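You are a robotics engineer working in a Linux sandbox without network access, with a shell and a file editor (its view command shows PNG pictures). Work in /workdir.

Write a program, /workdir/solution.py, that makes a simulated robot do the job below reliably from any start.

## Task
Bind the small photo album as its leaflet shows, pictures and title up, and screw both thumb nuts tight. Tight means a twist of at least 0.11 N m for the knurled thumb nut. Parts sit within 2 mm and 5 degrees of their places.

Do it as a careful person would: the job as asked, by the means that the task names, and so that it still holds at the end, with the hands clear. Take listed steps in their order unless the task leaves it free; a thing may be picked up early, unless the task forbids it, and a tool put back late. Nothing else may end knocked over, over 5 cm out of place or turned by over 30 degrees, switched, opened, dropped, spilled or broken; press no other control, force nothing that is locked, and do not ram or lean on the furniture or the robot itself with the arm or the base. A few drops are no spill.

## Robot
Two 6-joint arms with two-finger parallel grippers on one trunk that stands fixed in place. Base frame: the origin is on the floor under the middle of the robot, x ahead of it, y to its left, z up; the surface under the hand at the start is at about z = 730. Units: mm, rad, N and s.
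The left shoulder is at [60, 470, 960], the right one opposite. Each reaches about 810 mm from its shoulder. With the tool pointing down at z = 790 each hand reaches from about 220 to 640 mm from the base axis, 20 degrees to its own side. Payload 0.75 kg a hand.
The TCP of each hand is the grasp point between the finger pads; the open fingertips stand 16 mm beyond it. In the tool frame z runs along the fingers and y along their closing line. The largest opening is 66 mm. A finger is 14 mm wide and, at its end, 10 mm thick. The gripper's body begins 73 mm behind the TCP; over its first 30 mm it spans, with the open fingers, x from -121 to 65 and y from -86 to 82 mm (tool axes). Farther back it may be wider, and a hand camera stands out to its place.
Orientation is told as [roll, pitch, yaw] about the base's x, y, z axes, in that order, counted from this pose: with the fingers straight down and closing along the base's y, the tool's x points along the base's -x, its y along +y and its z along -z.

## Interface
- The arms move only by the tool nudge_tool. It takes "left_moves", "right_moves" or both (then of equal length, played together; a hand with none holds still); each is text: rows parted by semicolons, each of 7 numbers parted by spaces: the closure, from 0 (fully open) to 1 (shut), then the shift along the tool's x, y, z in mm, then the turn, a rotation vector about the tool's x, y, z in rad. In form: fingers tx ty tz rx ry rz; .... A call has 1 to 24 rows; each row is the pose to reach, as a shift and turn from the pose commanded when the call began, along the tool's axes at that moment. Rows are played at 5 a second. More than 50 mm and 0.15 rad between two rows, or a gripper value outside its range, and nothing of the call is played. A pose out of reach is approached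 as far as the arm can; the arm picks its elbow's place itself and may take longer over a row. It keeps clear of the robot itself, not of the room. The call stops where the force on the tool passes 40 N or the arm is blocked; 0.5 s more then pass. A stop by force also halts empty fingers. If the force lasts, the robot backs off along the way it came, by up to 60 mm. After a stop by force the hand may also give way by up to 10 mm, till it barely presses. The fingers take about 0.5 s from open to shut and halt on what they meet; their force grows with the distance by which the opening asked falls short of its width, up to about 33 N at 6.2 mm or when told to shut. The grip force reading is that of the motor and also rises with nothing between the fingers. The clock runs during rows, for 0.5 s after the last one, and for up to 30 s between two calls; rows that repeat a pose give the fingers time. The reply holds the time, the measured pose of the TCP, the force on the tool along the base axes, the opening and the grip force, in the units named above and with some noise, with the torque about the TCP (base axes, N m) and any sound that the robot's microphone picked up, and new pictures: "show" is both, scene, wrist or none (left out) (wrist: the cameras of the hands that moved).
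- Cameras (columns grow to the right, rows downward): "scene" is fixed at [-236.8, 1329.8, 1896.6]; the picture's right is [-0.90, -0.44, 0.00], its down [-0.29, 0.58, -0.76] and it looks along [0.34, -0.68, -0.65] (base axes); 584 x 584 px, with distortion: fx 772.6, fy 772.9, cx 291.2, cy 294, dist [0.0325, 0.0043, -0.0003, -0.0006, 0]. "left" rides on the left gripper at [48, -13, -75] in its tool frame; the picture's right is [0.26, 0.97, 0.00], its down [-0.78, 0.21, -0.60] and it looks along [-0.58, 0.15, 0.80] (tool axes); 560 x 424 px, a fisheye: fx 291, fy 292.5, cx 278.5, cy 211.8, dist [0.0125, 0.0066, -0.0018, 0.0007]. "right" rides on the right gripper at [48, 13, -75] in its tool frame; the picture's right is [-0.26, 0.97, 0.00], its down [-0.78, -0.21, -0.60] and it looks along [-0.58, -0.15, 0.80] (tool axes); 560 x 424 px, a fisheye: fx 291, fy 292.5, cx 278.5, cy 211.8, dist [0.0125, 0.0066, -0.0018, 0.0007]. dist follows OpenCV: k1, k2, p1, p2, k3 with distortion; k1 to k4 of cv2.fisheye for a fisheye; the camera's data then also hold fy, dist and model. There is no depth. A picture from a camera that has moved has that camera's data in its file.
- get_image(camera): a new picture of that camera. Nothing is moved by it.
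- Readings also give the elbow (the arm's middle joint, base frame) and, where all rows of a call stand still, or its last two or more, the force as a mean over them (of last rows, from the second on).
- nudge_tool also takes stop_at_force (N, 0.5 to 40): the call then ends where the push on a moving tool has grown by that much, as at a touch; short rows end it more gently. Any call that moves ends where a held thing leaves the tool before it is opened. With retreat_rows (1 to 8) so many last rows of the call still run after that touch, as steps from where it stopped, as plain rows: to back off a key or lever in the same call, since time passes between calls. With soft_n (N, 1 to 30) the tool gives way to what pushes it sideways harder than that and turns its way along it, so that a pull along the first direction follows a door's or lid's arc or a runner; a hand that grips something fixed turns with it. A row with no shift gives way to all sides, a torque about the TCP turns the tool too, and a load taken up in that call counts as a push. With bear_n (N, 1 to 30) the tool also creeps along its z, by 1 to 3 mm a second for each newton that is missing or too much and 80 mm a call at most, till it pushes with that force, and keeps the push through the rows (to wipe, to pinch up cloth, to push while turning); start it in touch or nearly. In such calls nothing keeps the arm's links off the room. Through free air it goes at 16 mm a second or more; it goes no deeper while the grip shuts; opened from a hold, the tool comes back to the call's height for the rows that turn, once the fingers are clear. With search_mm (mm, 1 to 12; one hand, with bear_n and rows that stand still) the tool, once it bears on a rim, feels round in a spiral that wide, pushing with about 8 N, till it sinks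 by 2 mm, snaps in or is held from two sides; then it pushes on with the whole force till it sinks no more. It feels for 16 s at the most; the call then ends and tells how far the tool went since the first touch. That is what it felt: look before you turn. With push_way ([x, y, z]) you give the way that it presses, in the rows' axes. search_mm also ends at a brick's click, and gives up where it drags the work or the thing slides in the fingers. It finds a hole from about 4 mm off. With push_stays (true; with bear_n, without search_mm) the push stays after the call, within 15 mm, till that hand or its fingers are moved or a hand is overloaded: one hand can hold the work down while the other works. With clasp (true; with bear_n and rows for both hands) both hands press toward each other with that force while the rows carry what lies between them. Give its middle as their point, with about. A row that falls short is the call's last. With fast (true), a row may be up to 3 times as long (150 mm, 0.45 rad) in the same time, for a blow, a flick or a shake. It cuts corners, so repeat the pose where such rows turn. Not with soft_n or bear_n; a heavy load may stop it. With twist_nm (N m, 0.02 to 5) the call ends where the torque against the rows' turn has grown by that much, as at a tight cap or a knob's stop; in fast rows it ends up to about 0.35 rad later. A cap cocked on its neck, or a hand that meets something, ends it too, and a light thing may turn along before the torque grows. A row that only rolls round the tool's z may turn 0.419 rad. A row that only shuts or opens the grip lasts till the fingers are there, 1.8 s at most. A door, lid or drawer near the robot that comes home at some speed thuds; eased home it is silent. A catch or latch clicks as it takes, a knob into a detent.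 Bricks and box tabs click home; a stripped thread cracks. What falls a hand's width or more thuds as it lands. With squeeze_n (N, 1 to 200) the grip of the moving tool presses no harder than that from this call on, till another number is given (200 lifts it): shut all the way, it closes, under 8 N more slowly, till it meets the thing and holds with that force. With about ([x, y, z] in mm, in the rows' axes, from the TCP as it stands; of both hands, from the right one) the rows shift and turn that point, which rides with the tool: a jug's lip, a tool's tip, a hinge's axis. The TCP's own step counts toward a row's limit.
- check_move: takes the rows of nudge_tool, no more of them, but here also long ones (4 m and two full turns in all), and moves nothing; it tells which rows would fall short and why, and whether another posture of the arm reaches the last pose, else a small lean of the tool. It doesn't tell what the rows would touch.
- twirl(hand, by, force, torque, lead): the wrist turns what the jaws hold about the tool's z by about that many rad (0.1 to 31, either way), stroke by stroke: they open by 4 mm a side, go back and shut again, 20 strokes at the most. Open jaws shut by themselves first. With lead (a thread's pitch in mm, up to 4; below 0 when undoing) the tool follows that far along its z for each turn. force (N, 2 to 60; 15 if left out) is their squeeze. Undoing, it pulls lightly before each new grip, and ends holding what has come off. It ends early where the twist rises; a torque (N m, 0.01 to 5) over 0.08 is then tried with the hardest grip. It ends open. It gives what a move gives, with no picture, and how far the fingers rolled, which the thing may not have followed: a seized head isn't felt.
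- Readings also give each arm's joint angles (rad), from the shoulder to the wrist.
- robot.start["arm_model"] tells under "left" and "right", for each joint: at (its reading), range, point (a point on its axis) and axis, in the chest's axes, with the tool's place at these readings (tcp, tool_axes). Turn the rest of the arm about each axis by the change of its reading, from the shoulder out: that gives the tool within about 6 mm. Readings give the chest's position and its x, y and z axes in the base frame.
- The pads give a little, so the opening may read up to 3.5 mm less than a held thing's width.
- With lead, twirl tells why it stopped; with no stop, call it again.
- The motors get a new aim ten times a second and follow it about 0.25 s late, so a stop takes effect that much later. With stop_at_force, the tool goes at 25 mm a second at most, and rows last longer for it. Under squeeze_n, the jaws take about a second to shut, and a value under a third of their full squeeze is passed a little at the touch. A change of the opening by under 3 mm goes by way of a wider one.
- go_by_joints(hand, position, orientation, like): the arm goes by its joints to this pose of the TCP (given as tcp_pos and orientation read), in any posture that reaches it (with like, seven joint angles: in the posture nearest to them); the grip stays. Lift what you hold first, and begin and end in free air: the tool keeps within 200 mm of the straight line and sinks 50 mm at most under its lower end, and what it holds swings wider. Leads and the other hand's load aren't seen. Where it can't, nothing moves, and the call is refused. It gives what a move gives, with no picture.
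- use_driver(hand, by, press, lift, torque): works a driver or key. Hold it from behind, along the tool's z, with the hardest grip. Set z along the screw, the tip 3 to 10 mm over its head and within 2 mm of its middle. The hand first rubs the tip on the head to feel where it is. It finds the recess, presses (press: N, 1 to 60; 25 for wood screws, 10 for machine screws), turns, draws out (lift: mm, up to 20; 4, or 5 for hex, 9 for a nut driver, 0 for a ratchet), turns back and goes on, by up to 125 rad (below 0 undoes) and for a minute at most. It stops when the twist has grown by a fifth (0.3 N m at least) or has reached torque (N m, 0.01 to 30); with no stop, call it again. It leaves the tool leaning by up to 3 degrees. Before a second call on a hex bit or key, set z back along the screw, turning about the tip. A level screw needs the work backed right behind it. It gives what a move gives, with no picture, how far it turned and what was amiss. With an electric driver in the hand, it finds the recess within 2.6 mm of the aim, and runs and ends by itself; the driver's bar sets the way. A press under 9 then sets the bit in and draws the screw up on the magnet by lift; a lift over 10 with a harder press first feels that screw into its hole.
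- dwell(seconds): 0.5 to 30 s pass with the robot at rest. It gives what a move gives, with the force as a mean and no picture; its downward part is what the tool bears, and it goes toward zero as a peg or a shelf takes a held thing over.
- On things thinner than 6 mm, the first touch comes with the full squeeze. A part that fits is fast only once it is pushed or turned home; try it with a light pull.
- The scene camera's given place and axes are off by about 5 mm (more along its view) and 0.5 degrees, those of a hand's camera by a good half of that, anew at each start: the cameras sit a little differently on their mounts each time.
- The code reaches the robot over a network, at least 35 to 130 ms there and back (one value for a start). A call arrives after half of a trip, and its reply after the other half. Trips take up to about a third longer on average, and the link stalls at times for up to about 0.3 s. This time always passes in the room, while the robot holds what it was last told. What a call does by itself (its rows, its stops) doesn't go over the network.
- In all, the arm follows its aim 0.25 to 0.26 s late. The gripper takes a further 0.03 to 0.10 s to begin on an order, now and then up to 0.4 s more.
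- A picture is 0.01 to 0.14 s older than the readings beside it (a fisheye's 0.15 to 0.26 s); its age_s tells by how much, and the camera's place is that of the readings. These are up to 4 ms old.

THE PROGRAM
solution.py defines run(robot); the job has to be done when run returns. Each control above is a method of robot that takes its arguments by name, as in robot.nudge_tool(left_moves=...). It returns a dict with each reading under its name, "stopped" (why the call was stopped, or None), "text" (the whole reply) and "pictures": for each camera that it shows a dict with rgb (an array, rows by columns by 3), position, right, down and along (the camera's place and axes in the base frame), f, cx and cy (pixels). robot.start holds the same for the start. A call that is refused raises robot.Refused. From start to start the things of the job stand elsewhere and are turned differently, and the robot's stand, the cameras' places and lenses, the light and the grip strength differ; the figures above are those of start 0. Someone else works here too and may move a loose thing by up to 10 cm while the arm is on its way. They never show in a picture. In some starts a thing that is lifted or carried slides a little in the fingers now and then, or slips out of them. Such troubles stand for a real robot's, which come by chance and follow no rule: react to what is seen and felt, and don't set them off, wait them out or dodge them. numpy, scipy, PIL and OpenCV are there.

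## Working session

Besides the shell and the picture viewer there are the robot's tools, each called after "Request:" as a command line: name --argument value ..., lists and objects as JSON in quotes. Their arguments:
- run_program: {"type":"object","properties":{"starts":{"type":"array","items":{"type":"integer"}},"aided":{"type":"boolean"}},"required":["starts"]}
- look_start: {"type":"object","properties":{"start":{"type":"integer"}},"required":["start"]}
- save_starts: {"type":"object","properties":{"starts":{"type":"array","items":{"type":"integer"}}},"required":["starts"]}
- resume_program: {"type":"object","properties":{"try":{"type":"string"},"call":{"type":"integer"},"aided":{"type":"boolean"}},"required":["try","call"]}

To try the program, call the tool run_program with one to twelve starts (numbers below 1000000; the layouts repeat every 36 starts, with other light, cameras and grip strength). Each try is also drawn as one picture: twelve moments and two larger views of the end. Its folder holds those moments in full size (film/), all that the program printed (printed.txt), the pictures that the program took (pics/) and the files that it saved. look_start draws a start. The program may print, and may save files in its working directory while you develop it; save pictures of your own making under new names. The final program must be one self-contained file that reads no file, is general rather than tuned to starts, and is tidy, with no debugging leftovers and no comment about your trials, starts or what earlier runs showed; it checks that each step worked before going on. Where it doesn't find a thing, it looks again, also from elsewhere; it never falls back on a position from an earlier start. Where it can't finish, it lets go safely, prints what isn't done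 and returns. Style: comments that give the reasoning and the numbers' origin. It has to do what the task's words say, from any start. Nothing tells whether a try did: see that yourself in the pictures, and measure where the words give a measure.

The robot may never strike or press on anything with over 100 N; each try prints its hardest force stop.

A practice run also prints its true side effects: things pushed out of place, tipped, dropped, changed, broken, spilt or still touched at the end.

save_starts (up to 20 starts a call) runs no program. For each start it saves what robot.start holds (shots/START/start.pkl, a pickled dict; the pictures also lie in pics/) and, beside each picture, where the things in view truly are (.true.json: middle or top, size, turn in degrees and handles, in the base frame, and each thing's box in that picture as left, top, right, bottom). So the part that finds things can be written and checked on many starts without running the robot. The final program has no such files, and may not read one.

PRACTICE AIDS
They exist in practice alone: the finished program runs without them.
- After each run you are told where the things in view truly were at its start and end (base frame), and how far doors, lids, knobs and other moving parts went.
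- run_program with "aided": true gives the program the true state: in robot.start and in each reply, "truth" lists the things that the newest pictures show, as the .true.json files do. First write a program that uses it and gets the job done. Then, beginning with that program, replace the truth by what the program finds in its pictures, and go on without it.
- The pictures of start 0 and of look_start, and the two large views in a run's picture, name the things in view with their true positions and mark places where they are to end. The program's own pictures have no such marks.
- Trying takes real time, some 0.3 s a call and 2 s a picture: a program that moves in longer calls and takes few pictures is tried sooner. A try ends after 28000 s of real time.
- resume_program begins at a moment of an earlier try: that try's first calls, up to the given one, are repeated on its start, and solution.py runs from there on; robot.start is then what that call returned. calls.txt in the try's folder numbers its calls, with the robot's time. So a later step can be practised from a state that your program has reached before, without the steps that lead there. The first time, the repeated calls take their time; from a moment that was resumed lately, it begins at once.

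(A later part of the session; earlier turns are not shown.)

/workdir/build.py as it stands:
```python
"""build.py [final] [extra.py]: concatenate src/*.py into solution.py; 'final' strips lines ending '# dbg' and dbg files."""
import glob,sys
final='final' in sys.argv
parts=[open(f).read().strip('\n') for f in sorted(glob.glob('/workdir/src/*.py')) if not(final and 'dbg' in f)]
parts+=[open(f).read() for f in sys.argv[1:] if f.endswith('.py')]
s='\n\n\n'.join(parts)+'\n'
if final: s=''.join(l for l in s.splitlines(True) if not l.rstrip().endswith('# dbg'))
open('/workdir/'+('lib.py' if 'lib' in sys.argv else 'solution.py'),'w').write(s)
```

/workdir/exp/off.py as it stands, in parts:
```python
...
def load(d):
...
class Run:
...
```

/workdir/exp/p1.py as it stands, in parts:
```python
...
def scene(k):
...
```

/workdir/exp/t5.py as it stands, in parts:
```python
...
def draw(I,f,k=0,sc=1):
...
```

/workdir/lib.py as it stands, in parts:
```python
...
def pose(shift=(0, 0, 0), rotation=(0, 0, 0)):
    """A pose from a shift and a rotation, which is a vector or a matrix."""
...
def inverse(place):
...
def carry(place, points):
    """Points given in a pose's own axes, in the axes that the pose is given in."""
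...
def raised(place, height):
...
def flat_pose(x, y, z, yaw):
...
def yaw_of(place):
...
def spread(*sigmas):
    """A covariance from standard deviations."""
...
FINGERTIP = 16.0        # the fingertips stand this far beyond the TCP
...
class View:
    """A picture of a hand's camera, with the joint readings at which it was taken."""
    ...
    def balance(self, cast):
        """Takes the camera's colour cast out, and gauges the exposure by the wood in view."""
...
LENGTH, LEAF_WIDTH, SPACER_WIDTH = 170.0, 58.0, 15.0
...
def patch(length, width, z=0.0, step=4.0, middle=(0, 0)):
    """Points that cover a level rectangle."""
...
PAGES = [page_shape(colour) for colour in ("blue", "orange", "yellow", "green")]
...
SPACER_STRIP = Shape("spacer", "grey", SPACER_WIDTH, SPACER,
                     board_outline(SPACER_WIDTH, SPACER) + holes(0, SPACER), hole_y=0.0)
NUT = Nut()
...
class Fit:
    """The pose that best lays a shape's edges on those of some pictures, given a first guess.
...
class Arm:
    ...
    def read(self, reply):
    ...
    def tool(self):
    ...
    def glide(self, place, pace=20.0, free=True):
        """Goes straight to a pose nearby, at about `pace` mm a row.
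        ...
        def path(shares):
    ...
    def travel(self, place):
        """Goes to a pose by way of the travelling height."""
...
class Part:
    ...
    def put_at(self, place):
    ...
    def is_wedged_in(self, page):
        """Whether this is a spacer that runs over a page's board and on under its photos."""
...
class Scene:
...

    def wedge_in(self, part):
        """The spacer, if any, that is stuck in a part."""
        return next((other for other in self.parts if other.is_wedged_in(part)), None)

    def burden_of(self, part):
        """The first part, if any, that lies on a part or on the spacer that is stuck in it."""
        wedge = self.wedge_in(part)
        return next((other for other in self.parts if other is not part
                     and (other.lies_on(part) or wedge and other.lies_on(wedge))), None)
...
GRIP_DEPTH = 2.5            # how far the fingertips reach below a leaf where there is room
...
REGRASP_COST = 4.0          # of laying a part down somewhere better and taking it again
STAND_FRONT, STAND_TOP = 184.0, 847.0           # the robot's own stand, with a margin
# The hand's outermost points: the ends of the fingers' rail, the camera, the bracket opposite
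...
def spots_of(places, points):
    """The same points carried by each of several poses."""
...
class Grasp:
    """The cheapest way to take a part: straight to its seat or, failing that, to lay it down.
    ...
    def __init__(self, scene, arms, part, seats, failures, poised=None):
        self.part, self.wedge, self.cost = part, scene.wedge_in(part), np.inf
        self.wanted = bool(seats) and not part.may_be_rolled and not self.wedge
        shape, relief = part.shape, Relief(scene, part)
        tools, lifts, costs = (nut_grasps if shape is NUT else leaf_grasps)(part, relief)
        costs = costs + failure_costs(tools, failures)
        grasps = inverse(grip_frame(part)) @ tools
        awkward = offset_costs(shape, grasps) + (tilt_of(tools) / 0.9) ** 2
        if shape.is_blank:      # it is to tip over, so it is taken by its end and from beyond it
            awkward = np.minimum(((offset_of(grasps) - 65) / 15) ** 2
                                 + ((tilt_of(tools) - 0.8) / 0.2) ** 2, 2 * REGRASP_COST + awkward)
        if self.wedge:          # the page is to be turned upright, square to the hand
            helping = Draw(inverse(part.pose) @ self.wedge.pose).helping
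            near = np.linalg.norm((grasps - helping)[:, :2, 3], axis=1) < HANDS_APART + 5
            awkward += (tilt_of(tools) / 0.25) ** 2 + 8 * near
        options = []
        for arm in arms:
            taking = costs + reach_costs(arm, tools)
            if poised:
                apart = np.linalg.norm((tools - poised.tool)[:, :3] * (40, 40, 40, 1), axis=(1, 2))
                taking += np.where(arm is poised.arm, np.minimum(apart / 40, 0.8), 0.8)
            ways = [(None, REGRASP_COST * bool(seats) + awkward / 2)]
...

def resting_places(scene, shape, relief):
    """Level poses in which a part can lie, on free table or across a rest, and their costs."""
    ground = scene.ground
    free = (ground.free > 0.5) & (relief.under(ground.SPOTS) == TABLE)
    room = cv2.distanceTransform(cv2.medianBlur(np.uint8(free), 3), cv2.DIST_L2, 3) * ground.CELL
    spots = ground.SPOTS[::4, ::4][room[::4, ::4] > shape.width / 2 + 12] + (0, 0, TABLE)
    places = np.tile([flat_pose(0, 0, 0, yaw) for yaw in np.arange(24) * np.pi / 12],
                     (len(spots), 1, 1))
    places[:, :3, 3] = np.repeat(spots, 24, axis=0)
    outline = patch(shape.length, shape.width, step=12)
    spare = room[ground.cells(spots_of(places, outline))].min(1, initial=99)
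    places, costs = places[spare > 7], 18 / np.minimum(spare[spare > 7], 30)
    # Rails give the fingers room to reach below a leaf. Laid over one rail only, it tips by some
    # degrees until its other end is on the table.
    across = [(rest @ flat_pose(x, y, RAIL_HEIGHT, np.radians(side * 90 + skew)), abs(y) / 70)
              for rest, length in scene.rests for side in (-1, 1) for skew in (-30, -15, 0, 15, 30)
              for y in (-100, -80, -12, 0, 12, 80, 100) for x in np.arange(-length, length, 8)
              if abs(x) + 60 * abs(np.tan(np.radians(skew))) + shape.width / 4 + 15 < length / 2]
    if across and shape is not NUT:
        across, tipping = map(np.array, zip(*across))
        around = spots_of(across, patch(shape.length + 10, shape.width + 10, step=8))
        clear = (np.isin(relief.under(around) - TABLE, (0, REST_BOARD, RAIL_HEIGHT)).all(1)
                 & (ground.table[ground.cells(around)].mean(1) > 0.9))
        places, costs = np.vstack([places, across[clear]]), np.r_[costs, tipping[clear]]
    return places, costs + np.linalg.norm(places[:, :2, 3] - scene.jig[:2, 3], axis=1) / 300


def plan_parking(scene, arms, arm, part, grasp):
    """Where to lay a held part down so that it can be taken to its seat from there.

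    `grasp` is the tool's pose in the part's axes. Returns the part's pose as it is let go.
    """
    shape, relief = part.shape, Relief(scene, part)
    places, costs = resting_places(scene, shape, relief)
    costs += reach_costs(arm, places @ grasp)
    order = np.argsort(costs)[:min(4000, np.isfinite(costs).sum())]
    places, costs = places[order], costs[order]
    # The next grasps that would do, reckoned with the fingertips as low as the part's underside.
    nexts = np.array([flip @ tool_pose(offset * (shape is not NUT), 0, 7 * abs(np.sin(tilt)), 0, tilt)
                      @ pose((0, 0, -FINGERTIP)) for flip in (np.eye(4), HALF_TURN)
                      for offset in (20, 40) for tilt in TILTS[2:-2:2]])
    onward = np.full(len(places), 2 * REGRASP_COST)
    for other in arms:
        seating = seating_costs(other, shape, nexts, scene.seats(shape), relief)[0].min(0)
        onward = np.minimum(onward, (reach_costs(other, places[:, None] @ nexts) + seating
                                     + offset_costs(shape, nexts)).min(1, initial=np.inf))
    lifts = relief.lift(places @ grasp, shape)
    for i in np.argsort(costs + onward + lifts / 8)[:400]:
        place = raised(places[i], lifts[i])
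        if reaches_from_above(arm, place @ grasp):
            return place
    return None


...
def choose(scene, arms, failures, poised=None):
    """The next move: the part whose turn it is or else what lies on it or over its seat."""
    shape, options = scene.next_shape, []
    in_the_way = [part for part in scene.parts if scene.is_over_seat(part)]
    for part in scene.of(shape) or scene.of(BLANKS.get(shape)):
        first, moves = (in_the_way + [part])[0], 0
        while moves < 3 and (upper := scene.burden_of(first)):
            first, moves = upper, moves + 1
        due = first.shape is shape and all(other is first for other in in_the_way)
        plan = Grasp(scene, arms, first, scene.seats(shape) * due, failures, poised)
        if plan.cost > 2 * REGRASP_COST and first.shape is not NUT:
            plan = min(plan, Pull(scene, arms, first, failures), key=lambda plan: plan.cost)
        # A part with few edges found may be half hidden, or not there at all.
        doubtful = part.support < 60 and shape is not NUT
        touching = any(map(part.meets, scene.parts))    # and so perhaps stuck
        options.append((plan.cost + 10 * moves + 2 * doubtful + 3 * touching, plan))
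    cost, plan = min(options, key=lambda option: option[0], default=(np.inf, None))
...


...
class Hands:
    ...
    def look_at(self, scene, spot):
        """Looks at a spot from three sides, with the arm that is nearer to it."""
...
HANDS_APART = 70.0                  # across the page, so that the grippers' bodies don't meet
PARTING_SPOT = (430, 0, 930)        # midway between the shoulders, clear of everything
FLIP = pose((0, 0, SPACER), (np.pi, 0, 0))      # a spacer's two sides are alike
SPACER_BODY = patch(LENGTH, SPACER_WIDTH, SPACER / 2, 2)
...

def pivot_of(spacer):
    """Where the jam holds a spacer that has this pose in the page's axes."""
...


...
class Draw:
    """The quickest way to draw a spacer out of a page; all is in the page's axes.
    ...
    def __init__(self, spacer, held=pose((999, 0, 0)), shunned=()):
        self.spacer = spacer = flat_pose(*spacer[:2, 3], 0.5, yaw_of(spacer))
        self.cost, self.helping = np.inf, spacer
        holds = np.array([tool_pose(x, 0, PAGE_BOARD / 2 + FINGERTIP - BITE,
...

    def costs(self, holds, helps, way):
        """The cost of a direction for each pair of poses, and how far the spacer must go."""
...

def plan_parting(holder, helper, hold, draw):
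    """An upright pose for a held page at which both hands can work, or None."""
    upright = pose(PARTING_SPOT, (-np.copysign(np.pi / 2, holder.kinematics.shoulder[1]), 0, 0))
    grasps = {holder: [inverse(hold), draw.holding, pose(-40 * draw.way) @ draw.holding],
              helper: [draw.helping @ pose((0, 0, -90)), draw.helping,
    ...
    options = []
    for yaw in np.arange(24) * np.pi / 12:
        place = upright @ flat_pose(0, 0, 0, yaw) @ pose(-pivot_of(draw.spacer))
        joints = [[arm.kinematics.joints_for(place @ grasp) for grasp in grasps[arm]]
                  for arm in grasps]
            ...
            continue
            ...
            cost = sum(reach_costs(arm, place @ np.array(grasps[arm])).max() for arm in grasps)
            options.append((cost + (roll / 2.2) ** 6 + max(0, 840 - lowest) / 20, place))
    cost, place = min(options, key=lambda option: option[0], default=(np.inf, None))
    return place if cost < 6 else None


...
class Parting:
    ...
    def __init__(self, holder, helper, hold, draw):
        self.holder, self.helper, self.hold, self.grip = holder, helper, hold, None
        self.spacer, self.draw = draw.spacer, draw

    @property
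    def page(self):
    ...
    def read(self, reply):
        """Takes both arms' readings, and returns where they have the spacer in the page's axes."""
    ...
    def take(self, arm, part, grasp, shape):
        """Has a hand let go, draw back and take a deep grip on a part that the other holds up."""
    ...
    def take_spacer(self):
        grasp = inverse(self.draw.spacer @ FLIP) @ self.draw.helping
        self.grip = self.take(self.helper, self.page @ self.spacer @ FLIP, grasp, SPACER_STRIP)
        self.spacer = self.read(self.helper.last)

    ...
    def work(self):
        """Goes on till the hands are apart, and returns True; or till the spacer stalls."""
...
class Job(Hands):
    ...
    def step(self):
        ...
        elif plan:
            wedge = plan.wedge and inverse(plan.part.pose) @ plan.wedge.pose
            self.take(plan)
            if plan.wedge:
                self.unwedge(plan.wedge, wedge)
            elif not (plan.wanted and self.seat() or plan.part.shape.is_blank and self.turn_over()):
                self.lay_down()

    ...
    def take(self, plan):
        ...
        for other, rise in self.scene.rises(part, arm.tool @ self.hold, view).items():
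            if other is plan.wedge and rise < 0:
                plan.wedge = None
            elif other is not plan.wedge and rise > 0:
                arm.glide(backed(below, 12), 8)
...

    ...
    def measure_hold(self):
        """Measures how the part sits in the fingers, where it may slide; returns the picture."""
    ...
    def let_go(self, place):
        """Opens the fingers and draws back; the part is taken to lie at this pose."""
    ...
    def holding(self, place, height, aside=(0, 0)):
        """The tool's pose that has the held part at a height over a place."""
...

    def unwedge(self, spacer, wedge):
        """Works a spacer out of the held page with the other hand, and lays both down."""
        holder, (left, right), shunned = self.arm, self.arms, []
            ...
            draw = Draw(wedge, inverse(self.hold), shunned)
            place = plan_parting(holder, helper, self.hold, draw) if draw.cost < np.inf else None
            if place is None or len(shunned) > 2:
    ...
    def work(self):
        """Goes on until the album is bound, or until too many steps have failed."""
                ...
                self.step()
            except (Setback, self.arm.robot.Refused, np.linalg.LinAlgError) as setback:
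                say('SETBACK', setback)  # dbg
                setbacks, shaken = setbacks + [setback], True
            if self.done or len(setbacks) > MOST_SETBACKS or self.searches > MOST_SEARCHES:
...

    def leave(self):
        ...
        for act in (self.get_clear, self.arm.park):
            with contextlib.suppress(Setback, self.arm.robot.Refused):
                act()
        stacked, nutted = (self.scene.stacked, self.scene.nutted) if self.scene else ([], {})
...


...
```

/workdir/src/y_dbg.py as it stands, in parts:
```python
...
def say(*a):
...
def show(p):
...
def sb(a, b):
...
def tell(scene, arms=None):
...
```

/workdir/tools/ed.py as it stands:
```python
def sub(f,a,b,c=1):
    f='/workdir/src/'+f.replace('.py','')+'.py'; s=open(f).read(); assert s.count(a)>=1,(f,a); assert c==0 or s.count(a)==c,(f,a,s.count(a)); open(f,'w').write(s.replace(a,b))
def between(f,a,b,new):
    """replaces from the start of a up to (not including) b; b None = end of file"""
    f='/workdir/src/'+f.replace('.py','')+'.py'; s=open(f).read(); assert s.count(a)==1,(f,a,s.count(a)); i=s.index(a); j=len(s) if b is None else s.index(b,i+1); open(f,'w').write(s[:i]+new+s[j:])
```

```bash
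cd /workdir; python build.py lib >/dev/null; ls runs | grep -v 'start[0-9]*$' | head; ls -d runs/03[0-4]*; cat > exp/w8.py <<'EOF'
import sys; sys.path.insert(0,'/workdir/exp')
from off import *
name=sys.argv[1]; shape=PAGES[int(sys.argv[2])]
R=Run(name)
files=sorted(glob.glob(R.d+'/pics/*.png'),key=lambda f:int(os.path.basename(f).split('_')[0])); files=[f for f in files if int(os.path.basename(f).split('_')[0])>0]
it=iter(files); F={}
for c in R.C[1:]:
    for k in c[3]['pictures']:
        f=next(it); F[c[0],os.path.basename(f).split('_')[1][:-4]]=f
L=pickle.load(open(R.d+'/log.pkl','rb'))
hold=None
for e in L:
    if 'hold' not in e: continue
    n=e['n']; arm=R.arms[e['holder']=='right']; r=R.C[n][3]; arm.read(r)
    v=View(arm.kinematics,dict(r['pictures'][arm.side],rgb=cv2.imread(F[n,arm.side])[...,::-1].copy()),arm.joints,arm.opening); v.balance(arm.cast)
    if hold is None or not np.allclose(last,e['hold']): hold=e['hold']
    last=e['hold']
    best=None
    for pitch in (0,-0.12,0.12,-0.25,0.25):
        g=pose(rotation=(0,pitch,0))@hold
        fit=Fit(shape,[v],arm.tool@g,spread(10,2,6,0.15,0.2,0.05))
        if best is None or fit.support>best.support: best=fit
    hold=inverse(arm.tool)@best.pose
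    g=inverse(hold)
    # depth of the fingertips past the board at each pad
    tips=[carry(g,(0,s*29,FINGERTIP))[2] for s in (-1,1)]
    print(n,'tool in page',carry(g,(0,0,FINGERTIP)).round(1),'rot',sb(e['hold'],hold)[3:],'tips z',np.round(tips,1),'n%d %.2f'%(best.support,best.share),arm.opening)
EOF
cd exp; OMP_NUM_THREADS=1 python w8.py 034_start316 2;  OMP_NUM_THREADS=1 python w8.py 034_start307 2; OMP_NUM_THREADS=1 python w8.py 034_start320 2;  OMP_NUM_THREADS=1 python w8.py 034_start321 2; OMP_NUM_THREADS=1 python w8.py 034_start315 0; OMP_NUM_THREADS=1 python w8.py 034_start308 2
```

```text
runs/030_start127
runs/030_start128
runs/030_start132
runs/030_start135
runs/030_start136
runs/030_start140
runs/030_start141
runs/031_start128
runs/032_start163
runs/032_start164
runs/032_start168
runs/032_start171
runs/032_start172
runs/032_start176
runs/032_start177
runs/032_start200
runs/032_start204
runs/032_start207
runs/032_start208
runs/032_start212
runs/033_start235
runs/033_start236
runs/033_start240
runs/033_start243
runs/033_start244
runs/033_start248
runs/033_start249
runs/033_start271
runs/033_start272
runs/033_start276
runs/033_start279
runs/033_start280
runs/034_start307
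runs/034_start308
runs/034_start312
runs/034_start315
runs/034_start316
runs/034_start320
runs/034_start321
runs/034_start38
runs/034_start39
runs/034_start44
runs/034_start53
runs/034_start57
404 tool in page [  8.9   0.5 -10.8] rot [-0.7  0.3 -0.5] tips z [-10.5 -11.1] n103 0.69 56.9
429 tool in page [  8.8   0.3 -10.7] rot [-0.   0.9  1.5] tips z [-10.8 -10.7] n103 0.69 57.0
448 tool in page [ 10.9  -0.7 -11. ] rot [ 4.2 14.8  3.4] tips z [-12.9  -9. ] n110 0.73 57.4
275 tool in page [-11.3  -0.7 -15.5] rot [ 2.5 -2.1 -0.8] tips z [-16.8 -14.2] n83 0.65 56.9
300 tool in page [-10.2  -0.7 -15.6] rot [ 2.4 -1.  -2.3] tips z [-16.8 -14.4] n83 0.64 57.0
325 tool in page [ -9.5  -0.5 -15.6] rot [ 1.9 -1.8 -2.6] tips z [-16.5 -14.6] n84 0.65 57.0
246 tool in page [ 56.    0.3 -10.4] rot [-0.2  1.3 -1.1] tips z [-10.4 -10.4] n108 0.66 57.3
271 tool in page [ 56.6   0.3 -10.4] rot [-0.3  0.8 -1. ] tips z [-10.3 -10.5] n106 0.65 57.3
282 tool in page [ 55.6   0.2 -10.2] rot [ 0.1 -4.1 -1.2] tips z [-10.3 -10.2] n113 0.70 57.1
240 tool in page [ 21.6   0.5 -10.6] rot [0.2 0.9 1.1] tips z [-10.5 -10.8] n115 0.71 56.9
249 tool in page [-19.6  -0.   -9.3] rot [-0.4 -1.2 -2.1] tips z [-9.9 -8.7] n85 0.55 57.1
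274 tool in page [-20.1   0.2  -9.6] rot [-0.6 -1.8 -0.8] tips z [-10.3  -8.8] n86 0.56 56.6
299 tool in page [-20.5   0.2  -9.6] rot [-0.7 -1.8 -0.7] tips z [-10.4  -8.9] n88 0.57 56.6
324 tool in page [-21.    0.2  -9.6] rot [-0.7 -1.9 -0.7] tips z [-10.4  -8.8] n88 0.57 56.6
335 tool in page [-21.2   0.2  -9.6] rot [-0.7 -1.8 -0.7] tips z [-10.4  -8.9] n92 0.60 56.6
359 tool in page [-26.8   0.4  -6.8] rot [-4.   0.3 -7. ] tips z [-9.4 -4.1] n86 0.52 57.9
362 tool in page [-28.6   0.5  -6.9] rot [-4.3  0.3 -3.2] tips z [-9.7 -4.1] n88 0.53 57.1
385 tool in page [-31.4   0.9  -6.5] rot [-9.1 -0.6  2.2] tips z [-11.7  -1.3] n92 0.54 56.2
388 tool in page [-31.3   1.1  -6.6] rot [-8.5  0.1  1.6] tips z [-11.5  -1.7] n97 0.57 56.5Traceback (most recent call last):
  File "/workdir/exp/w8.py", line 10, in <module>
    L=pickle.load(open(R.d+'/log.pkl','rb'))
                  ~~~~^^^^^^^^^^^^^^^^^^^^^
FileNotFoundError: [Errno 2] No such file or directory: '/workdir/runs/034_start321/log.pkl'
```

```bash
cd /workdir; for k in 307 308 315 320 321; do echo == $k; grep -B12 'parting' runs/034_start$k/say.txt | grep 'anew\|closed\|parting' | cut -c1-170; grep 'pull ' runs/034_start$k/say.txt | awk 'NR%8==1{print} {l3=l2;l2=l1;l1=$0} END{print "..."; print l3; print l2; print l1}' | cut -c1-120; done
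```

```text
== 307
[246 56s]   anew Grasp yellow page left cost 4.8 at [397.6 243.4 743.2  14.7   0.7   8.5] n223 off 75 tilt 1 ask 3 lift 0.4 
[253 56s]   closed 57.0 [-1.6  3.1 -2.9 -0.1 -0.3  0.3]
[256 58s]   parting [381.8  -2.  921.7  90.   15.  180. ] [-67.   46.8   3.    1.1  -1.3 109.6] way [-0.5   0.87  0.  ] 52 H [-12.   0.] B [-68.34  50.61]
[277 59s]   pull [-69.5  53.3   1.  107.8] 169 0 F 20 [-11.  16.  -0.] 56.9 13.7
[293 59s]   pull [-70.6  61.8   2.4 107.2] 137 0 F 20 [-10.  16.   0.] 57.1 13.8
[310 60s]   pull [-71.1  70.3   2.3 107.4] 97 0 F 20 [-10.  16.  -1.] 57.0 13.8
[327 60s]   pull [-72.7  91.6   3.9 106.7] 1 0 F 20 [-9. 16. -2.] 57.0 13.7
...
[327 60s]   pull [-72.7  91.6   3.9 106.7] 1 0 F 20 [-9. 16. -2.] 57.0 13.7
[329 60s]   pull [-74.4  95.    4.3 106.9] 0 4 F 20 [-10.  16.  -3.] 57.0 13.8
[331 61s]   pull [-105.9  162.3   10.6  101.1] 0 71 F 20 [ 1.  3. -1.] 56.7 0.2
== 308
[221 51s]   anew Grasp yellow page left cost 4.0 at [473.  292.2 742.6   7.1   2.7  69.9] n237 off 15 tilt 2 ask -0 lift 0.0 
[227 51s]   closed 56.8 [-0.6 -0.9 -0.6  0.   0.2 -0.2]
[230 53s]   parting [378.8  -2.  925.4 -90.   -0.    0. ] [ 54.7 -11.6   2.  -12.   -0.5 -63.6] way [1. 0. 0.] 48 H [-18.   0.] B [ 74.25 -50.99]
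[341 59s]   parting [354.4  -2.  932.7 -90.   -0.    0. ] [ 89.1 -20.1   0.2  -0.3  -0.5 -65.1] way [0.71 0.71 0.  ] 16 H [-18.   0.] B [101.33 -46.45]
[251 54s]   pull [ 57.7 -18.8   0.1 -65.7] 177 0 F 8 [ 8. -0. -0.] 57.0 13.7
[267 54s]   pull [ 69.9 -17.4   0.3 -65.7] 176 0 F 9 [8. 0. 1.] 56.6 13.8
[284 55s]   pull [ 78.6 -18.5   0.4 -64.3] 143 0 F 8 [ 9. -0. -0.] 56.6 14.8
[301 55s]   pull [ 84.7 -21.1   0.1 -64.7] 106 0 F 8 [8. 0. 1.] 56.6 15.3
[317 56s]   pull [ 87.6 -21.1   0.1 -64.6] 83 0 F 7 [8. 1. 1.] 56.6 15.6
[334 56s]   pull [ 89.1 -20.1   0.  -64.5] 63 0 F 7 [8. 0. 1.] 56.6 15.9
[376 60s]   pull [100.   -7.1  -2.9 -65.5] 0 3 F 8 [6. 5. 0.] 56.2 13.9
...
[382 60s]   pull [104.7  -3.1  -3.8 -65.9] 0 9 F 8 [6. 5. 0.] 56.2 13.8
[384 60s]   pull [106.7  -1.4  -3.6 -65.9] 0 12 F 8 [6. 4. 1.] 56.2 13.8
[387 60s]   pull [124.7  16.   -1.9 -64.7] 0 35 F 8 [ 2.  1. -1.] 56.5 13.8
== 315
[209 73s]   anew Grasp blue page left cost 4.3 at [495.4 152.8 746.   -0.7  -1.  156.7] n293 off 25 tilt 4 ask 0 lift 1.0 
[218 73s]   closed 57.0 [-0.4  0.8 -0.2  0.1  0.1 -0.7]
[221 76s]   parting [472.6  -2.  982.2 -90.  -45.   -0. ] [-50.5  21.6   2.9  -2.5  -1.2  37.1] way [-0.97 -0.26  0.  ] 40 H [24.  0.] B [-109.5   -22.99]
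[242 77s]   pull [-54.5  21.1  -1.   38.3] 63 0 F 20 [-19.  -5.  -0.] 56.9 13.7
...
[250 77s]   pull [-72.6  15.1  -2.6  38.4] 19 0 F 20 [-18.  -5.   1.] 57.0 13.8
[252 77s]   pull [-77.8  13.8  -2.6  38.3] 12 0 F 19 [-18.  -5.   2.] 57.0 13.8
[254 77s]   pull [-141.3  -14.6    7.8   41.7] 0 11 F 18 [-1.  3.  0.] 57.4 0.0
== 320
[217 51s]   anew Grasp yellow page left cost 4.3 at [454.3 238.7 750.8   2.1  -1.1 130.8] n301 off 45 tilt -6 ask -0 lift 0.0 
[224 51s]   closed 56.6 [ 0.8  0.1 -0.8 -0.1  0.3 -0.1]
[227 54s]   parting [468.7  -2.  951.8  90.   30.  180. ] [  1.8  40.1   0.3  -4.4   0.8 -42.5] way [-0.71  0.71  0.  ] 48 H [54.  0.] B [-23.25  63.03]
[248 54s]   pull [ -2.5  43.2   1.5 -42.7] 161 0 F 20 [-14.  13.   0.] 57.3 13.8
[264 55s]   pull [-12.8  51.7   2.6 -42.7] 99 0 F 20 [-14.  13.   0.] 57.3 13.8
[281 55s]   pull [-75.1 112.5  10.8 -44.9] 0 41 F 20 [-1.  3. -1.] 57.1 13.8
...
[277 55s]   pull [-22.9  64.7   3.6 -42.9] 21 0 F 20 [-12.  13.  -1.] 57.3 13.8
[279 55s]   pull [-27.9  67.9   3.9 -42.5] 6 0 F 20 [-12.  13.   0.] 57.3 13.8
[281 55s]   pull [-75.1 112.5  10.8 -44.9] 0 41 F 20 [-1.  3. -1.] 57.1 13.8
== 321
...
```

```bash
cd /workdir; for k in 307:328 315:252; do s=${k%:*}; n=${k#*:}; echo == $s; awk -v n=$n '{k=substr($1,2)+0} k>=n && k<n+45' runs/034_start$s/say.txt | grep -v trim | cut -c1-330; done; python exp/v10.py 4 0.7 034_start307:275-332 034_start315:240-256
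```

```text
== 307
[329 60s]   pull [-74.4  95.    4.3 106.9] 0 4 F 20 [-10.  16.  -3.] 57.0 13.8
[331 61s]    ! dwell None ['heard: thud']
[331 61s]   pull [-105.9  162.3   10.6  101.1] 0 71 F 20 [ 1.  3. -1.] 56.7 0.2
[332 61s]    ! nudge_tool stopped in row 1 (right hand): the held thing left the tool; the commanded pose is now the measured one []
[338 61s] SETBACK the arm was stopped in row 1 (right hand): the held thing left the tool; the commanded pose is now the measured one
[340 61s]   lay down [414.7 235.5 747.9   0.   -0.  100.5]
[344 62s]   hold [-2.7 -0.2  4.1  0.2  3.3 -0.4] n97 0.74 56.7
[358 65s]   scene: yel [416, 233, 750, -2, 0, 100] n223; spa [558, 84, 746, 0, 0, 170] n220; spa [434, 114, 740, -18, -6, 30] n135; gre [511, -140, 746, 0, 1, 178] n520; fro [549, -50, 746, 0, 1, 3] n355; thu [275, -16, 730, -1, 3, 0] n58; thu [312, -274, 737, -4, 87, 91] n51 | rests [[549, -50, 93], [373, 218, 9]]
[358 66s] PLAN Grasp yellow page left cost 0.2 at [415.6 232.6 749.8  -2.2   0.4 100.3] n223 off 25 tilt 5 ask -0 lift 0.0 direct
[364 67s]   anew Grasp yellow page left cost 0.3 at [418.3 233.9 747.   -1.6  -0.1 100.5] n279 off 25 tilt 5 ask -0 lift 0.0 direct
[370 67s]   down [ 0.3 -0.5 -1.5 -0.3 -0.  -0.5]
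[372 67s]   closed 56.7 [ 1.3 -1.5 -1.6 -0.1  0.3 -0.3]
== 315
[252 77s]   pull [-77.8  13.8  -2.6  38.3] 12 0 F 19 [-18.  -5.   2.] 57.0 13.8
[254 77s]   pull [-141.3  -14.6    7.8   41.7] 0 11 F 18 [-1.  3.  0.] 57.4 0.0
[255 77s]    ! nudge_tool stopped in row 1 (right hand): the held thing left the tool; the commanded pose is now the measured one []
[261 77s] SETBACK the arm was stopped in row 1 (right hand): the held thing left the tool; the commanded pose is now the measured one
[263 78s]   lay down [318.3 226.1 747.5   0.   -0.  -96. ]
[266 78s]   hold [-0.2 -1.2  0.5  0.4  2.8  2.1] n129 0.78 57.4
[281 81s]   scene: blu [318, 226, 746, 0, 0, -96] n293; spa [469, 29, 747, 9, -5, 11] n204; spa [415, 181, 741, 7, -8, 88] n190; spa [332, 99, 730, -1, 0, 156] n167; spa [370, 195, 745, 1, 0, 79] n139; yel [526, 247, 739, 8, -4, -66] n159; gre [533, -106, 745, -16, 0, 180] n172; fro [534, -9, 745, 0, 1, -1] n347; thu [262, -77, 
[281 82s] PLAN Grasp blue page left cost 1.8 at [318.4 226.1 746.   -0.   -0.2 -95.6] n293 off 35 tilt -5 ask -0 lift 2.6 direct
[287 83s]   anew Grasp blue page left cost 1.9 at [319.8 225.1 745.3   0.4   0.1 -95.6] n317 off 35 tilt -5 ask -0 lift 3.0 direct
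[291 84s]   down [-1.8 -0.9  0.2  0.2 -0.4  0.1]
[293 84s]   closed 57.0 [-2.1 -0.1 -0.3  0.  -0.3  0.1]
[295 84s]   hold [ 0.6  0.2 -3.1  0.3  5.1 -0. ] n137 0.75 57.0
12
```

View /tmp/a.png

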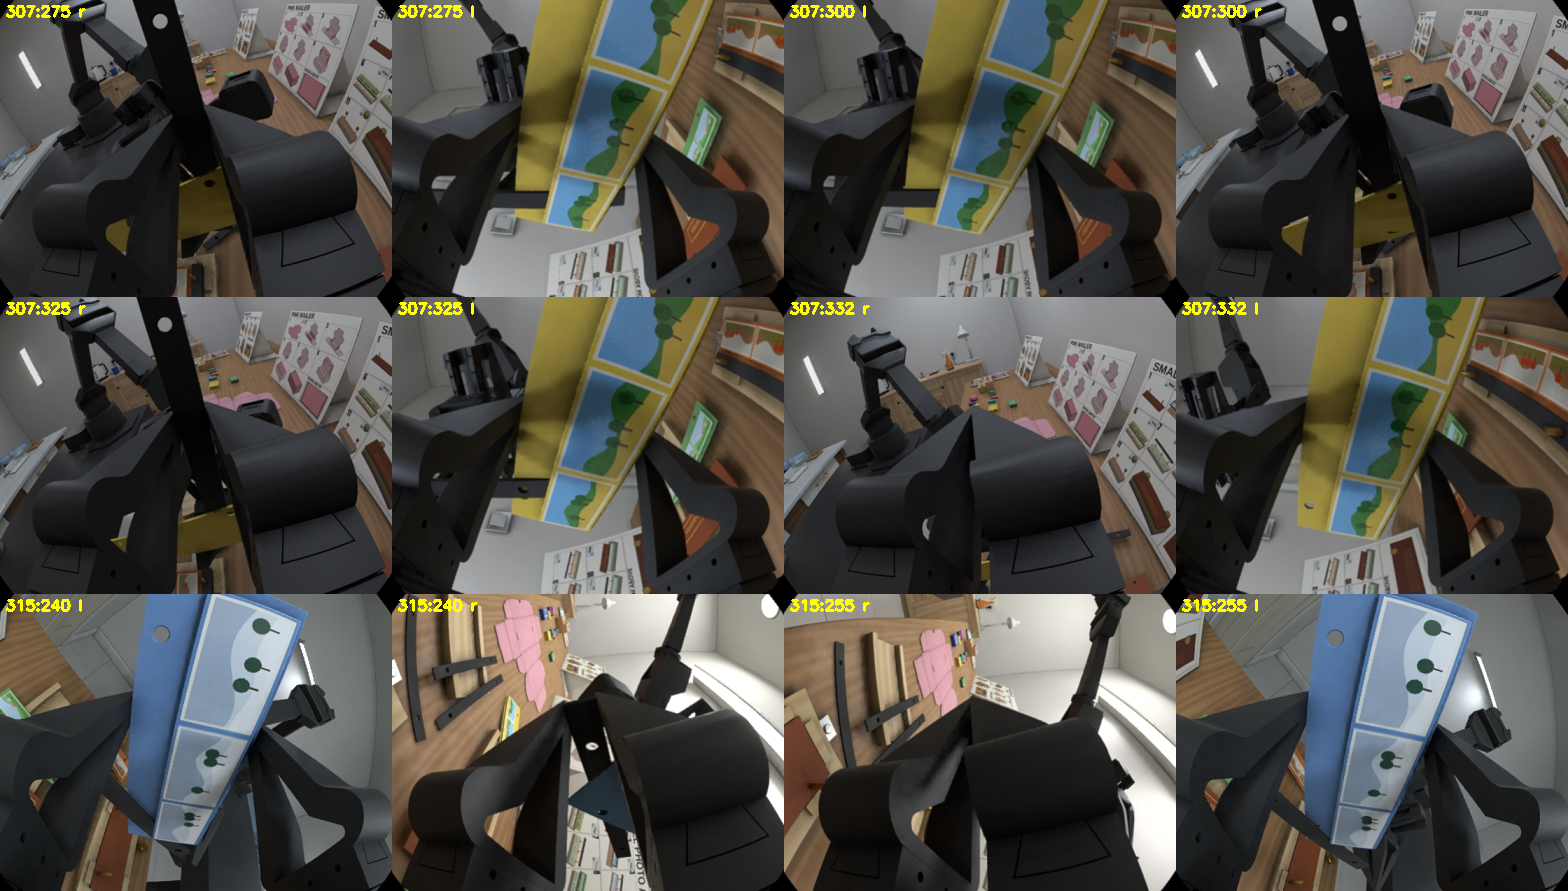

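```bash
cd /workdir
PYTHONPATH=tools python - <<'EOF'
from ed import *
sub('jj_parting','''PARTING_SPOT = (430, 0, 930)        # midway between the shoulders, clear of everything
''','')
sub('jj_parting','''def plan_parting(holder, helper, hold, draw):
    """An upright pose for a held page at which both hands can work, or None."""
    upright = pose(PARTING_SPOT, (-np.copysign(np.pi / 2, holder.kinematics.shoulder[1]), 0, 0))
''','''def plan_parting(scene, holder, helper, hold, draw):
    """An upright pose for a held page at which both hands can work, or None.

    A part may spring from the fingers as it comes free. So the spot is low, and as far as both
    arms allow from the table's right edge, which is 260 mm from the jig.
    """
    upright = (-np.copysign(np.pi / 2, holder.kinematics.shoulder[1]), 0, 0)
''')
sub('jj_parting','''    for yaw in np.arange(24) * np.pi / 12:
        place = upright @ flat_pose(0, 0, 0, yaw) @ pose(-pivot_of(draw.spacer))
''','''    for y, yaw in itertools.product((0, 80, 160), np.arange(24) * np.pi / 12):
        place = (pose((430, y, 930), upright) @ flat_pose(0, 0, 0, yaw)
                 @ pose(-pivot_of(draw.spacer)))
''')
sub('jj_parting','''            options.append((cost + (roll / 2.2) ** 6 + max(0, 840 - lowest) / 20, place))
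    cost, place = min(options, key=lambda option: option[0], default=(np.inf, None))
    return place if cost < 6 else None
''','''            cost += (roll / 2.2) ** 6 + max(0, 840 - lowest) / 20
            if cost < 6:
                options.append((cost + max(0, scene.jig[1, 3] + 140 - y) / 80, place))
    return min(options, key=lambda option: option[0], default=(np.inf, None))[1]
''')
sub('jj_parting','''        self.holder, self.helper, self.hold, self.grip = holder, helper, hold, None
        self.spacer, self.draw = draw.spacer, draw
''','''        self.holder, self.helper, self.draw, self.spacer = holder, helper, draw, draw.spacer
        self.hold, self.grip = hold, inverse(draw.helping) @ draw.spacer @ FLIP
''')
sub('jj_parting','''        grasp = inverse(self.draw.spacer @ FLIP) @ self.draw.helping
        self.grip = self.take(self.helper, self.page @ self.spacer @ FLIP, grasp, SPACER_STRIP)
''','''        spacer = self.page @ self.spacer @ FLIP
        self.grip = self.take(self.helper, spacer, inverse(self.grip), SPACER_STRIP)
''')
sub('jj_parting','''def pivot_of(spacer):''','''def jammed(spacer):
    """A spacer's pose in the page's axes, flat as the jam holds it."""
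    return flat_pose(*spacer[:2, 3], 0.5, yaw_of(spacer))


def pivot_of(spacer):''')
sub('jj_parting','''        self.spacer = spacer = flat_pose(*spacer[:2, 3], 0.5, yaw_of(spacer))
''','''        self.spacer = spacer = jammed(spacer)
''')
sub('k_job','''plan_parting(holder, helper, self.hold, draw) if draw.cost < np.inf else None''','''None
            if draw.cost < np.inf:
                place = plan_parting(self.scene, holder, helper, self.hold, draw)''')
# lifting a page by its spacer
sub('h_scene','''    def wedge_in(self, part):
        """The spacer, if any, that is stuck in a part."""
        return next((other for other in self.parts if other.is_wedged_in(part)), None)
''','''    def wedge_in(self, part):
        """The spacer, if any, that is stuck in a part."""
        return next((other for other in self.parts if other.is_wedged_in(part)), None)

    def stuck_to(self, part):
        """The same, or else the page in which a part is stuck."""
        return self.wedge_in(part) or next(filter(part.is_wedged_in, self.parts), None)
''')
sub('i_planning','''        self.part, self.wedge, self.cost = part, scene.wedge_in(part), np.inf
        self.wanted = bool(seats) and not part.may_be_rolled and not self.wedge
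''','''        self.part, self.stuck, self.cost, self.lift = part, scene.stuck_to(part), np.inf, np.inf
        self.wanted = bool(seats) and not part.may_be_rolled and not self.stuck
''')
sub('i_planning','''        if self.wedge:          # the page is to be turned upright, square to the hand
            helping = Draw(inverse(part.pose) @ self.wedge.pose).helping
''','''        if self.stuck and shape.is_page:        # it is to be turned upright, square to the hand
            helping = Draw(inverse(part.pose) @ self.stuck.pose).helping
''')
sub('i_planning','''        if plan.cost > 2 * REGRASP_COST and first.shape is not NUT:
''','''        if plan.stuck and plan.lift > GRIP_DEPTH + 1.5 and not first.laid:
            # The fingers can't get beside the page's board, so it may be lifted by its spacer.
            plan = min(plan, Grasp(scene, arms, plan.stuck, [], failures, poised),
                       key=lambda plan: plan.cost)
        if plan.cost > 2 * REGRASP_COST and first.shape is not NUT:
''')
sub('i_planning','''def resting_places(scene, shape, relief):
    """Level poses in which a part can lie, on free table or across a rest, and their costs."""
''','''def resting_places(scene, shape, relief, jutting=NOTHING):
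    """Level poses in which a part can lie, on free table or across a rest, and their costs.

    `jutting` are the points, in the part's axes, of anything that is stuck in it.
    """
''')
sub('i_planning','''    outline = patch(shape.length, shape.width, step=12)
''','''    outline = np.vstack([patch(shape.length, shape.width, step=12), jutting])
''')
sub('i_planning','''        around = spots_of(across, patch(shape.length + 10, shape.width + 10, step=8))
''','''        around = spots_of(across, np.vstack([patch(shape.length + 10, shape.width + 10, step=8),
                                             jutting]))
''')
sub('i_planning','''def plan_parking(scene, arms, arm, part, grasp):''','''def plan_parking(scene, arms, arm, part, grasp, jutting=NOTHING):''')
sub('i_planning','''    places, costs = resting_places(scene, shape, relief)
    costs += reach''','''    places, costs = resting_places(scene, shape, relief, jutting)
    costs += reach''')
sub('i_planning','''STAND_FRONT, STAND_TOP =''','''NOTHING = np.zeros((0, 3))  # no points
STAND_FRONT, STAND_TOP =''')
sub('k_job','''            wedge = plan.wedge and inverse(plan.part.pose) @ plan.wedge.pose
            self.take(plan)
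            if plan.wedge:
                self.unwedge(plan.wedge, wedge)
''','''            where = plan.stuck and jammed(inverse(plan.part.pose) @ plan.stuck.pose)
            self.take(plan)
            if plan.stuck:
                (self.unwedge if plan.part.shape.is_page else self.shift_page)(plan.stuck, where)
''')
sub('k_job','''            if other is plan.wedge and rise < 0:
                plan.wedge = None
            elif other is not plan.wedge and rise > 0:''','''            if other is plan.stuck and rise < 0:
                plan.stuck = None
            elif other is not plan.stuck and rise > 0:''')
sub('k_job','''    def unwedge(self, spacer, wedge):
''','''    def shift_page(self, page, where):
        """Lays down the page that hangs on the held spacer, with room for the fingers beside it.

        `where` is the page's pose in the spacer's axes.
        """
        arm, spacer = self.arm, inverse(where)
        place = plan_parking(self.scene, self.arms, arm, page, inverse(self.hold @ where),
                             carry(spacer, patch(LENGTH + 10, SPACER_WIDTH + 10, step=12)))
        say('  shift page', place is not None and show(place))  # dbg
        place = page.pose if place is None else place
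        arm.travel(self.holding(place @ spacer, 45))
        self.measure_hold()
        arm.glide(self.holding(place @ spacer, 14), 10)
        arm.glide(self.holding(place @ spacer, 0), 5, free=False)
        self.let_go(place @ spacer)
        page.put_at(place)
        page.laid = True
        self.look_at(self.scene, page.middle)
        tell(self.scene)  # dbg

    def unwedge(self, spacer, wedge):
''')
sub('k_job','''            except (Setback, self.arm.robot.Refused, np.linalg.LinAlgError) as setback:
                say('SETBACK', setback)  # dbg
''','''            except Exception as setback:    # also a refused call, or a fit that has no solution
                say('SETBACK', setback, '' if isinstance(setback, Setback) else 'CRASH ' + __import__('traceback').format_exc())  # dbg
''')
sub('k_job','''            with contextlib.suppress(Setback, self.arm.robot.Refused):
                act()''','''            with contextlib.suppress(Exception):
                act()''')
sub('jj_parting','''    """A spacer's pose in the page's axes, flat as the jam holds it."""
    return flat_pose(*spacer[:2, 3], 0.5, yaw_of(spacer))''','''    """The pose of one of the two in the other's axes, level with it as the jam holds it."""
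    return flat_pose(*place[:2, 3], 0, yaw_of(place))''')
sub('jj_parting','def jammed(spacer):','def jammed(place):')
sub('jj_parting','self.spacer = spacer = jammed(spacer)','self.spacer = spacer = raised(jammed(spacer), 0.5)')
EOF
grep -n 'wedge' src/*.py | grep -v '^src/y_dbg' | cut -c1-150; cat exp/w6.py; cat exp/p1.py
```

```text
src/h_scene.py:165:    def is_wedged_in(self, page):
src/h_scene.py:183:        if self.is_wedged_in(other) or other.is_wedged_in(self):
src/h_scene.py:273:    def wedge_in(self, part):
src/h_scene.py:275:        return next((other for other in self.parts if other.is_wedged_in(part)), None)
src/h_scene.py:279:        return self.wedge_in(part) or next(filter(part.is_wedged_in, self.parts), None)
src/h_scene.py:283:        wedge = self.wedge_in(part)
src/h_scene.py:285:                     and (other.lies_on(part) or wedge and other.lies_on(wedge))), None)
src/i_planning.py:136:    falls down the posts tends to wedge. A spacer is let go over the photos beside it.
src/k_job.py:52:                (self.unwedge if plan.part.shape.is_page else self.shift_page)(plan.stuck, where)
src/k_job.py:344:    def unwedge(self, spacer, wedge):
src/k_job.py:350:            draw = Draw(wedge, inverse(self.hold), shunned)
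src/k_job.py:356:            say('  parting', show(place), show(wedge), 'way', draw.way, draw.length, 'H', draw.holding[:2, 3], 'B', draw.helping[:2, 
src/k_job.py:366:                self.hold, wedge = parting.hold, parting.spacer
import sys; sys.path.insert(0,'/workdir/exp')
from mock import *
lib.peek=lambda p:None
Mock.dwell=lambda s,seconds:s.reply()
old=Mock.reply
def reply(s):
    r=old(s); r.update(left_gripper_force=33,right_gripper_force=33,left_wrist_force=np.zeros(3),right_wrist_force=np.zeros(3)); return r
Mock.reply=reply; Mock.last_time=0
lib.say=lambda *a: print(*a) if 'trim' not in a[0] and 'taken' not in a[0] else None
for k in lib.KNOWN:
  for hs,f in ((0,0),(1,1)):
    R=Run('029_start33'); M=Mock(R); c,x,y,yaw=lib.KNOWN[k]
    j=Job.__new__(Job); j.arms=R.arms; j.scene=R.scene; j.waiting=None; j.low_edge=1
    for a in j.arms: a.park()
    j.arm=a=j.arms[hs]; M.held={a.side:57,j.arms[1-hs].side:14}
    pg=Part(PAGES[c],flat_pose(400,100-200*hs,746,1.+hs+np.pi*f)); w=flat_pose(x,y,0.5,np.radians(yaw)); sp=Part(SPACER_STRIP,pg.pose@w)
    h=Draw(w).holding@pose(rotation=(0,0,np.pi*f)); j.part=pg; j.hold=inverse(raised(h,8)); j.measure_hold=lambda:None
    a.travel(raised(pg.pose@h,50)); a.grip(0); j.get_clear=j.recover=lambda:None
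    print(k,hs,f,end=' ')
    try: j.unwedge(sp,w); print(M.n)
    except Setback as e: print('FAIL',e)
"""planner dry run on the true layouts (parts' poses from centre/yaw; tilt direction guessed from foot/top)"""
from t6 import *
from lay import truth
class FA:
    def __init__(s,st,h): s.kinematics=Kinematics(st,h);s.side=h
    reaches=Arm.reaches
def scene(k):
    T=truth(k);j=[t for t in T if 'back c' in t['name']][0];sc=Scene(flat_pose(*j['centre'],np.radians(j['yaw'])));jx,jy=j['centre'][:2]
    sc.ground.table[:]=(sc.ground.SPOTS[...,0]>jx-160)&(sc.ground.SPOTS[...,1]>jy-260)
    sc.rests=[(flat_pose(*t['centre'][:2],730,np.radians(t['yaw'])),t['size'][0]) for t in T if 'rest' in t['name']]
    P=sc.ground.SPOTS;sc.ground.free[:]=(P[...,0]>jx-150)&(P[...,0]<jx+340)&(P[...,1]>jy-255)&(P[...,1]<jy+380)
    todo=[]
    for t in T:
        sh=name2shape(t['name'])
        if sh and sh is not BACK_COVER: todo.append((t['centre'][2]-(20 if sh is SPACER_STRIP else 0),sh,t))
    for _,sh,t in sorted(todo,key=lambda a:a[0]):
        rl=Relief(sc,None);tl=np.radians(min(t['tilt'],180-t['tilt']));best=None
        for az in np.radians(np.arange(0,360,5)):
            p=flat_pose(*t['centre'],np.radians(t['yaw']))@pose(rotation=tl*np.array([np.cos(az),np.sin(az),0]))@pose((0,0,-sh.height/2))
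            u=carry(p,patch(sh.length,sh.width,0,5));e=abs(u[:,2].min()-t['foot_top_z'][0])+np.maximum(0,rl.heights[rl.cells(u)]-u[:,2]).mean()*3
            if best is None or e<best[0]: best=(e,p)
        sc.parts.append(Part(sh,best[1]))
    return sc
def dry(k):
    st=pickle.load(open(f'/workdir/shots/{k}/start.pkl','rb'));A=[FA(st,h) for h in('left','right')];sc=scene(k);out=[]
    for sh in LEAVES+[NUT,NUT]:
        if not sc.of(sh): out.append('-');sc.stacked+=[sh]*(sh is not NUT);continue
        for n in range(6):
            G=[(Grasp(sc,A,p,sc.seats(sh),[]),[q for q in sc.parts if q.lies_on(p)]) for p in sc.of(sh)]
            g,b=min(G,key=lambda x:x[0].cost+6*len(x[1]))
            if b: g=Grasp(sc,A,b[0],[],[])
            if g.part.shape is not NUT and g.cost>8:
                u=Pull(sc,A,g.part,[])
                if u.cost<g.cost:
                    p=g.part;o=carry(inverse(p.pose),carry(u.tool,(0,0,16)))[0];e=np.sign(o);far=carry(p.pose,(-e*40,0,0))+u.way*.9*(abs(o)<20);near=carry(p.pose,(e*65,0,0))+u.way*.9;d=unit(near-far)
                    out.append('(PULL%s%.0f %.0f o%.0f)'%(u.arm.side[0],u.cost,np.linalg.norm(u.way),o));p.pose=flat_pose(*(near-65*d)[:2],p.pose[2,3],np.arctan2(d[1],d[0]));continue
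            if g.cost==np.inf: out.append(sh.name[:2]+'!NOGRASP%s'%g.part.middle.round());break
            p=g.part;gr=inverse(grip_frame(p))@g.tool
            tag='%s%s%.0f/%d'%(p.shape.name[:2],g.arm.side[0].upper(),g.cost,np.degrees(tilt_of(gr)).round())
            if g.cost>8: tag+=str(p.middle.round())
            if g.direct: out.append(tag);break
            if p.shape is NUT: gr=tool_pose(0,0,NUT_HEAD,0,np.clip(tilt_of(gr),TILTS[0],TILTS[-1]))@pose((0,0,NUT_DEPTH-FINGERTIP))
            pl=plan_parking(sc,A,g.arm,p,gr)
            if pl is None: out.append('(%s NOPARK)'%tag);break
            out.append('(%s%s^%d)'%('B:' if b else '',tag,pl[2,3]-730));p.pose=flat_pose(*pl[:2,3],746 if pl[2,3]>745 and max([0]+[Relief(sc,p).under(carry(pl,patch(100,2))).max()])>745 else 730,yaw_of(pl))
        sc.parts.remove(g.part)
        if sh is NUT: sc.nutted[HOLE_X]=True
        else: sc.stacked.append(sh)
    print(k,' '.join(out),flush=True)
if __name__=='__main__':
    for k in sys.argv[1:]: dry(int(k))
```

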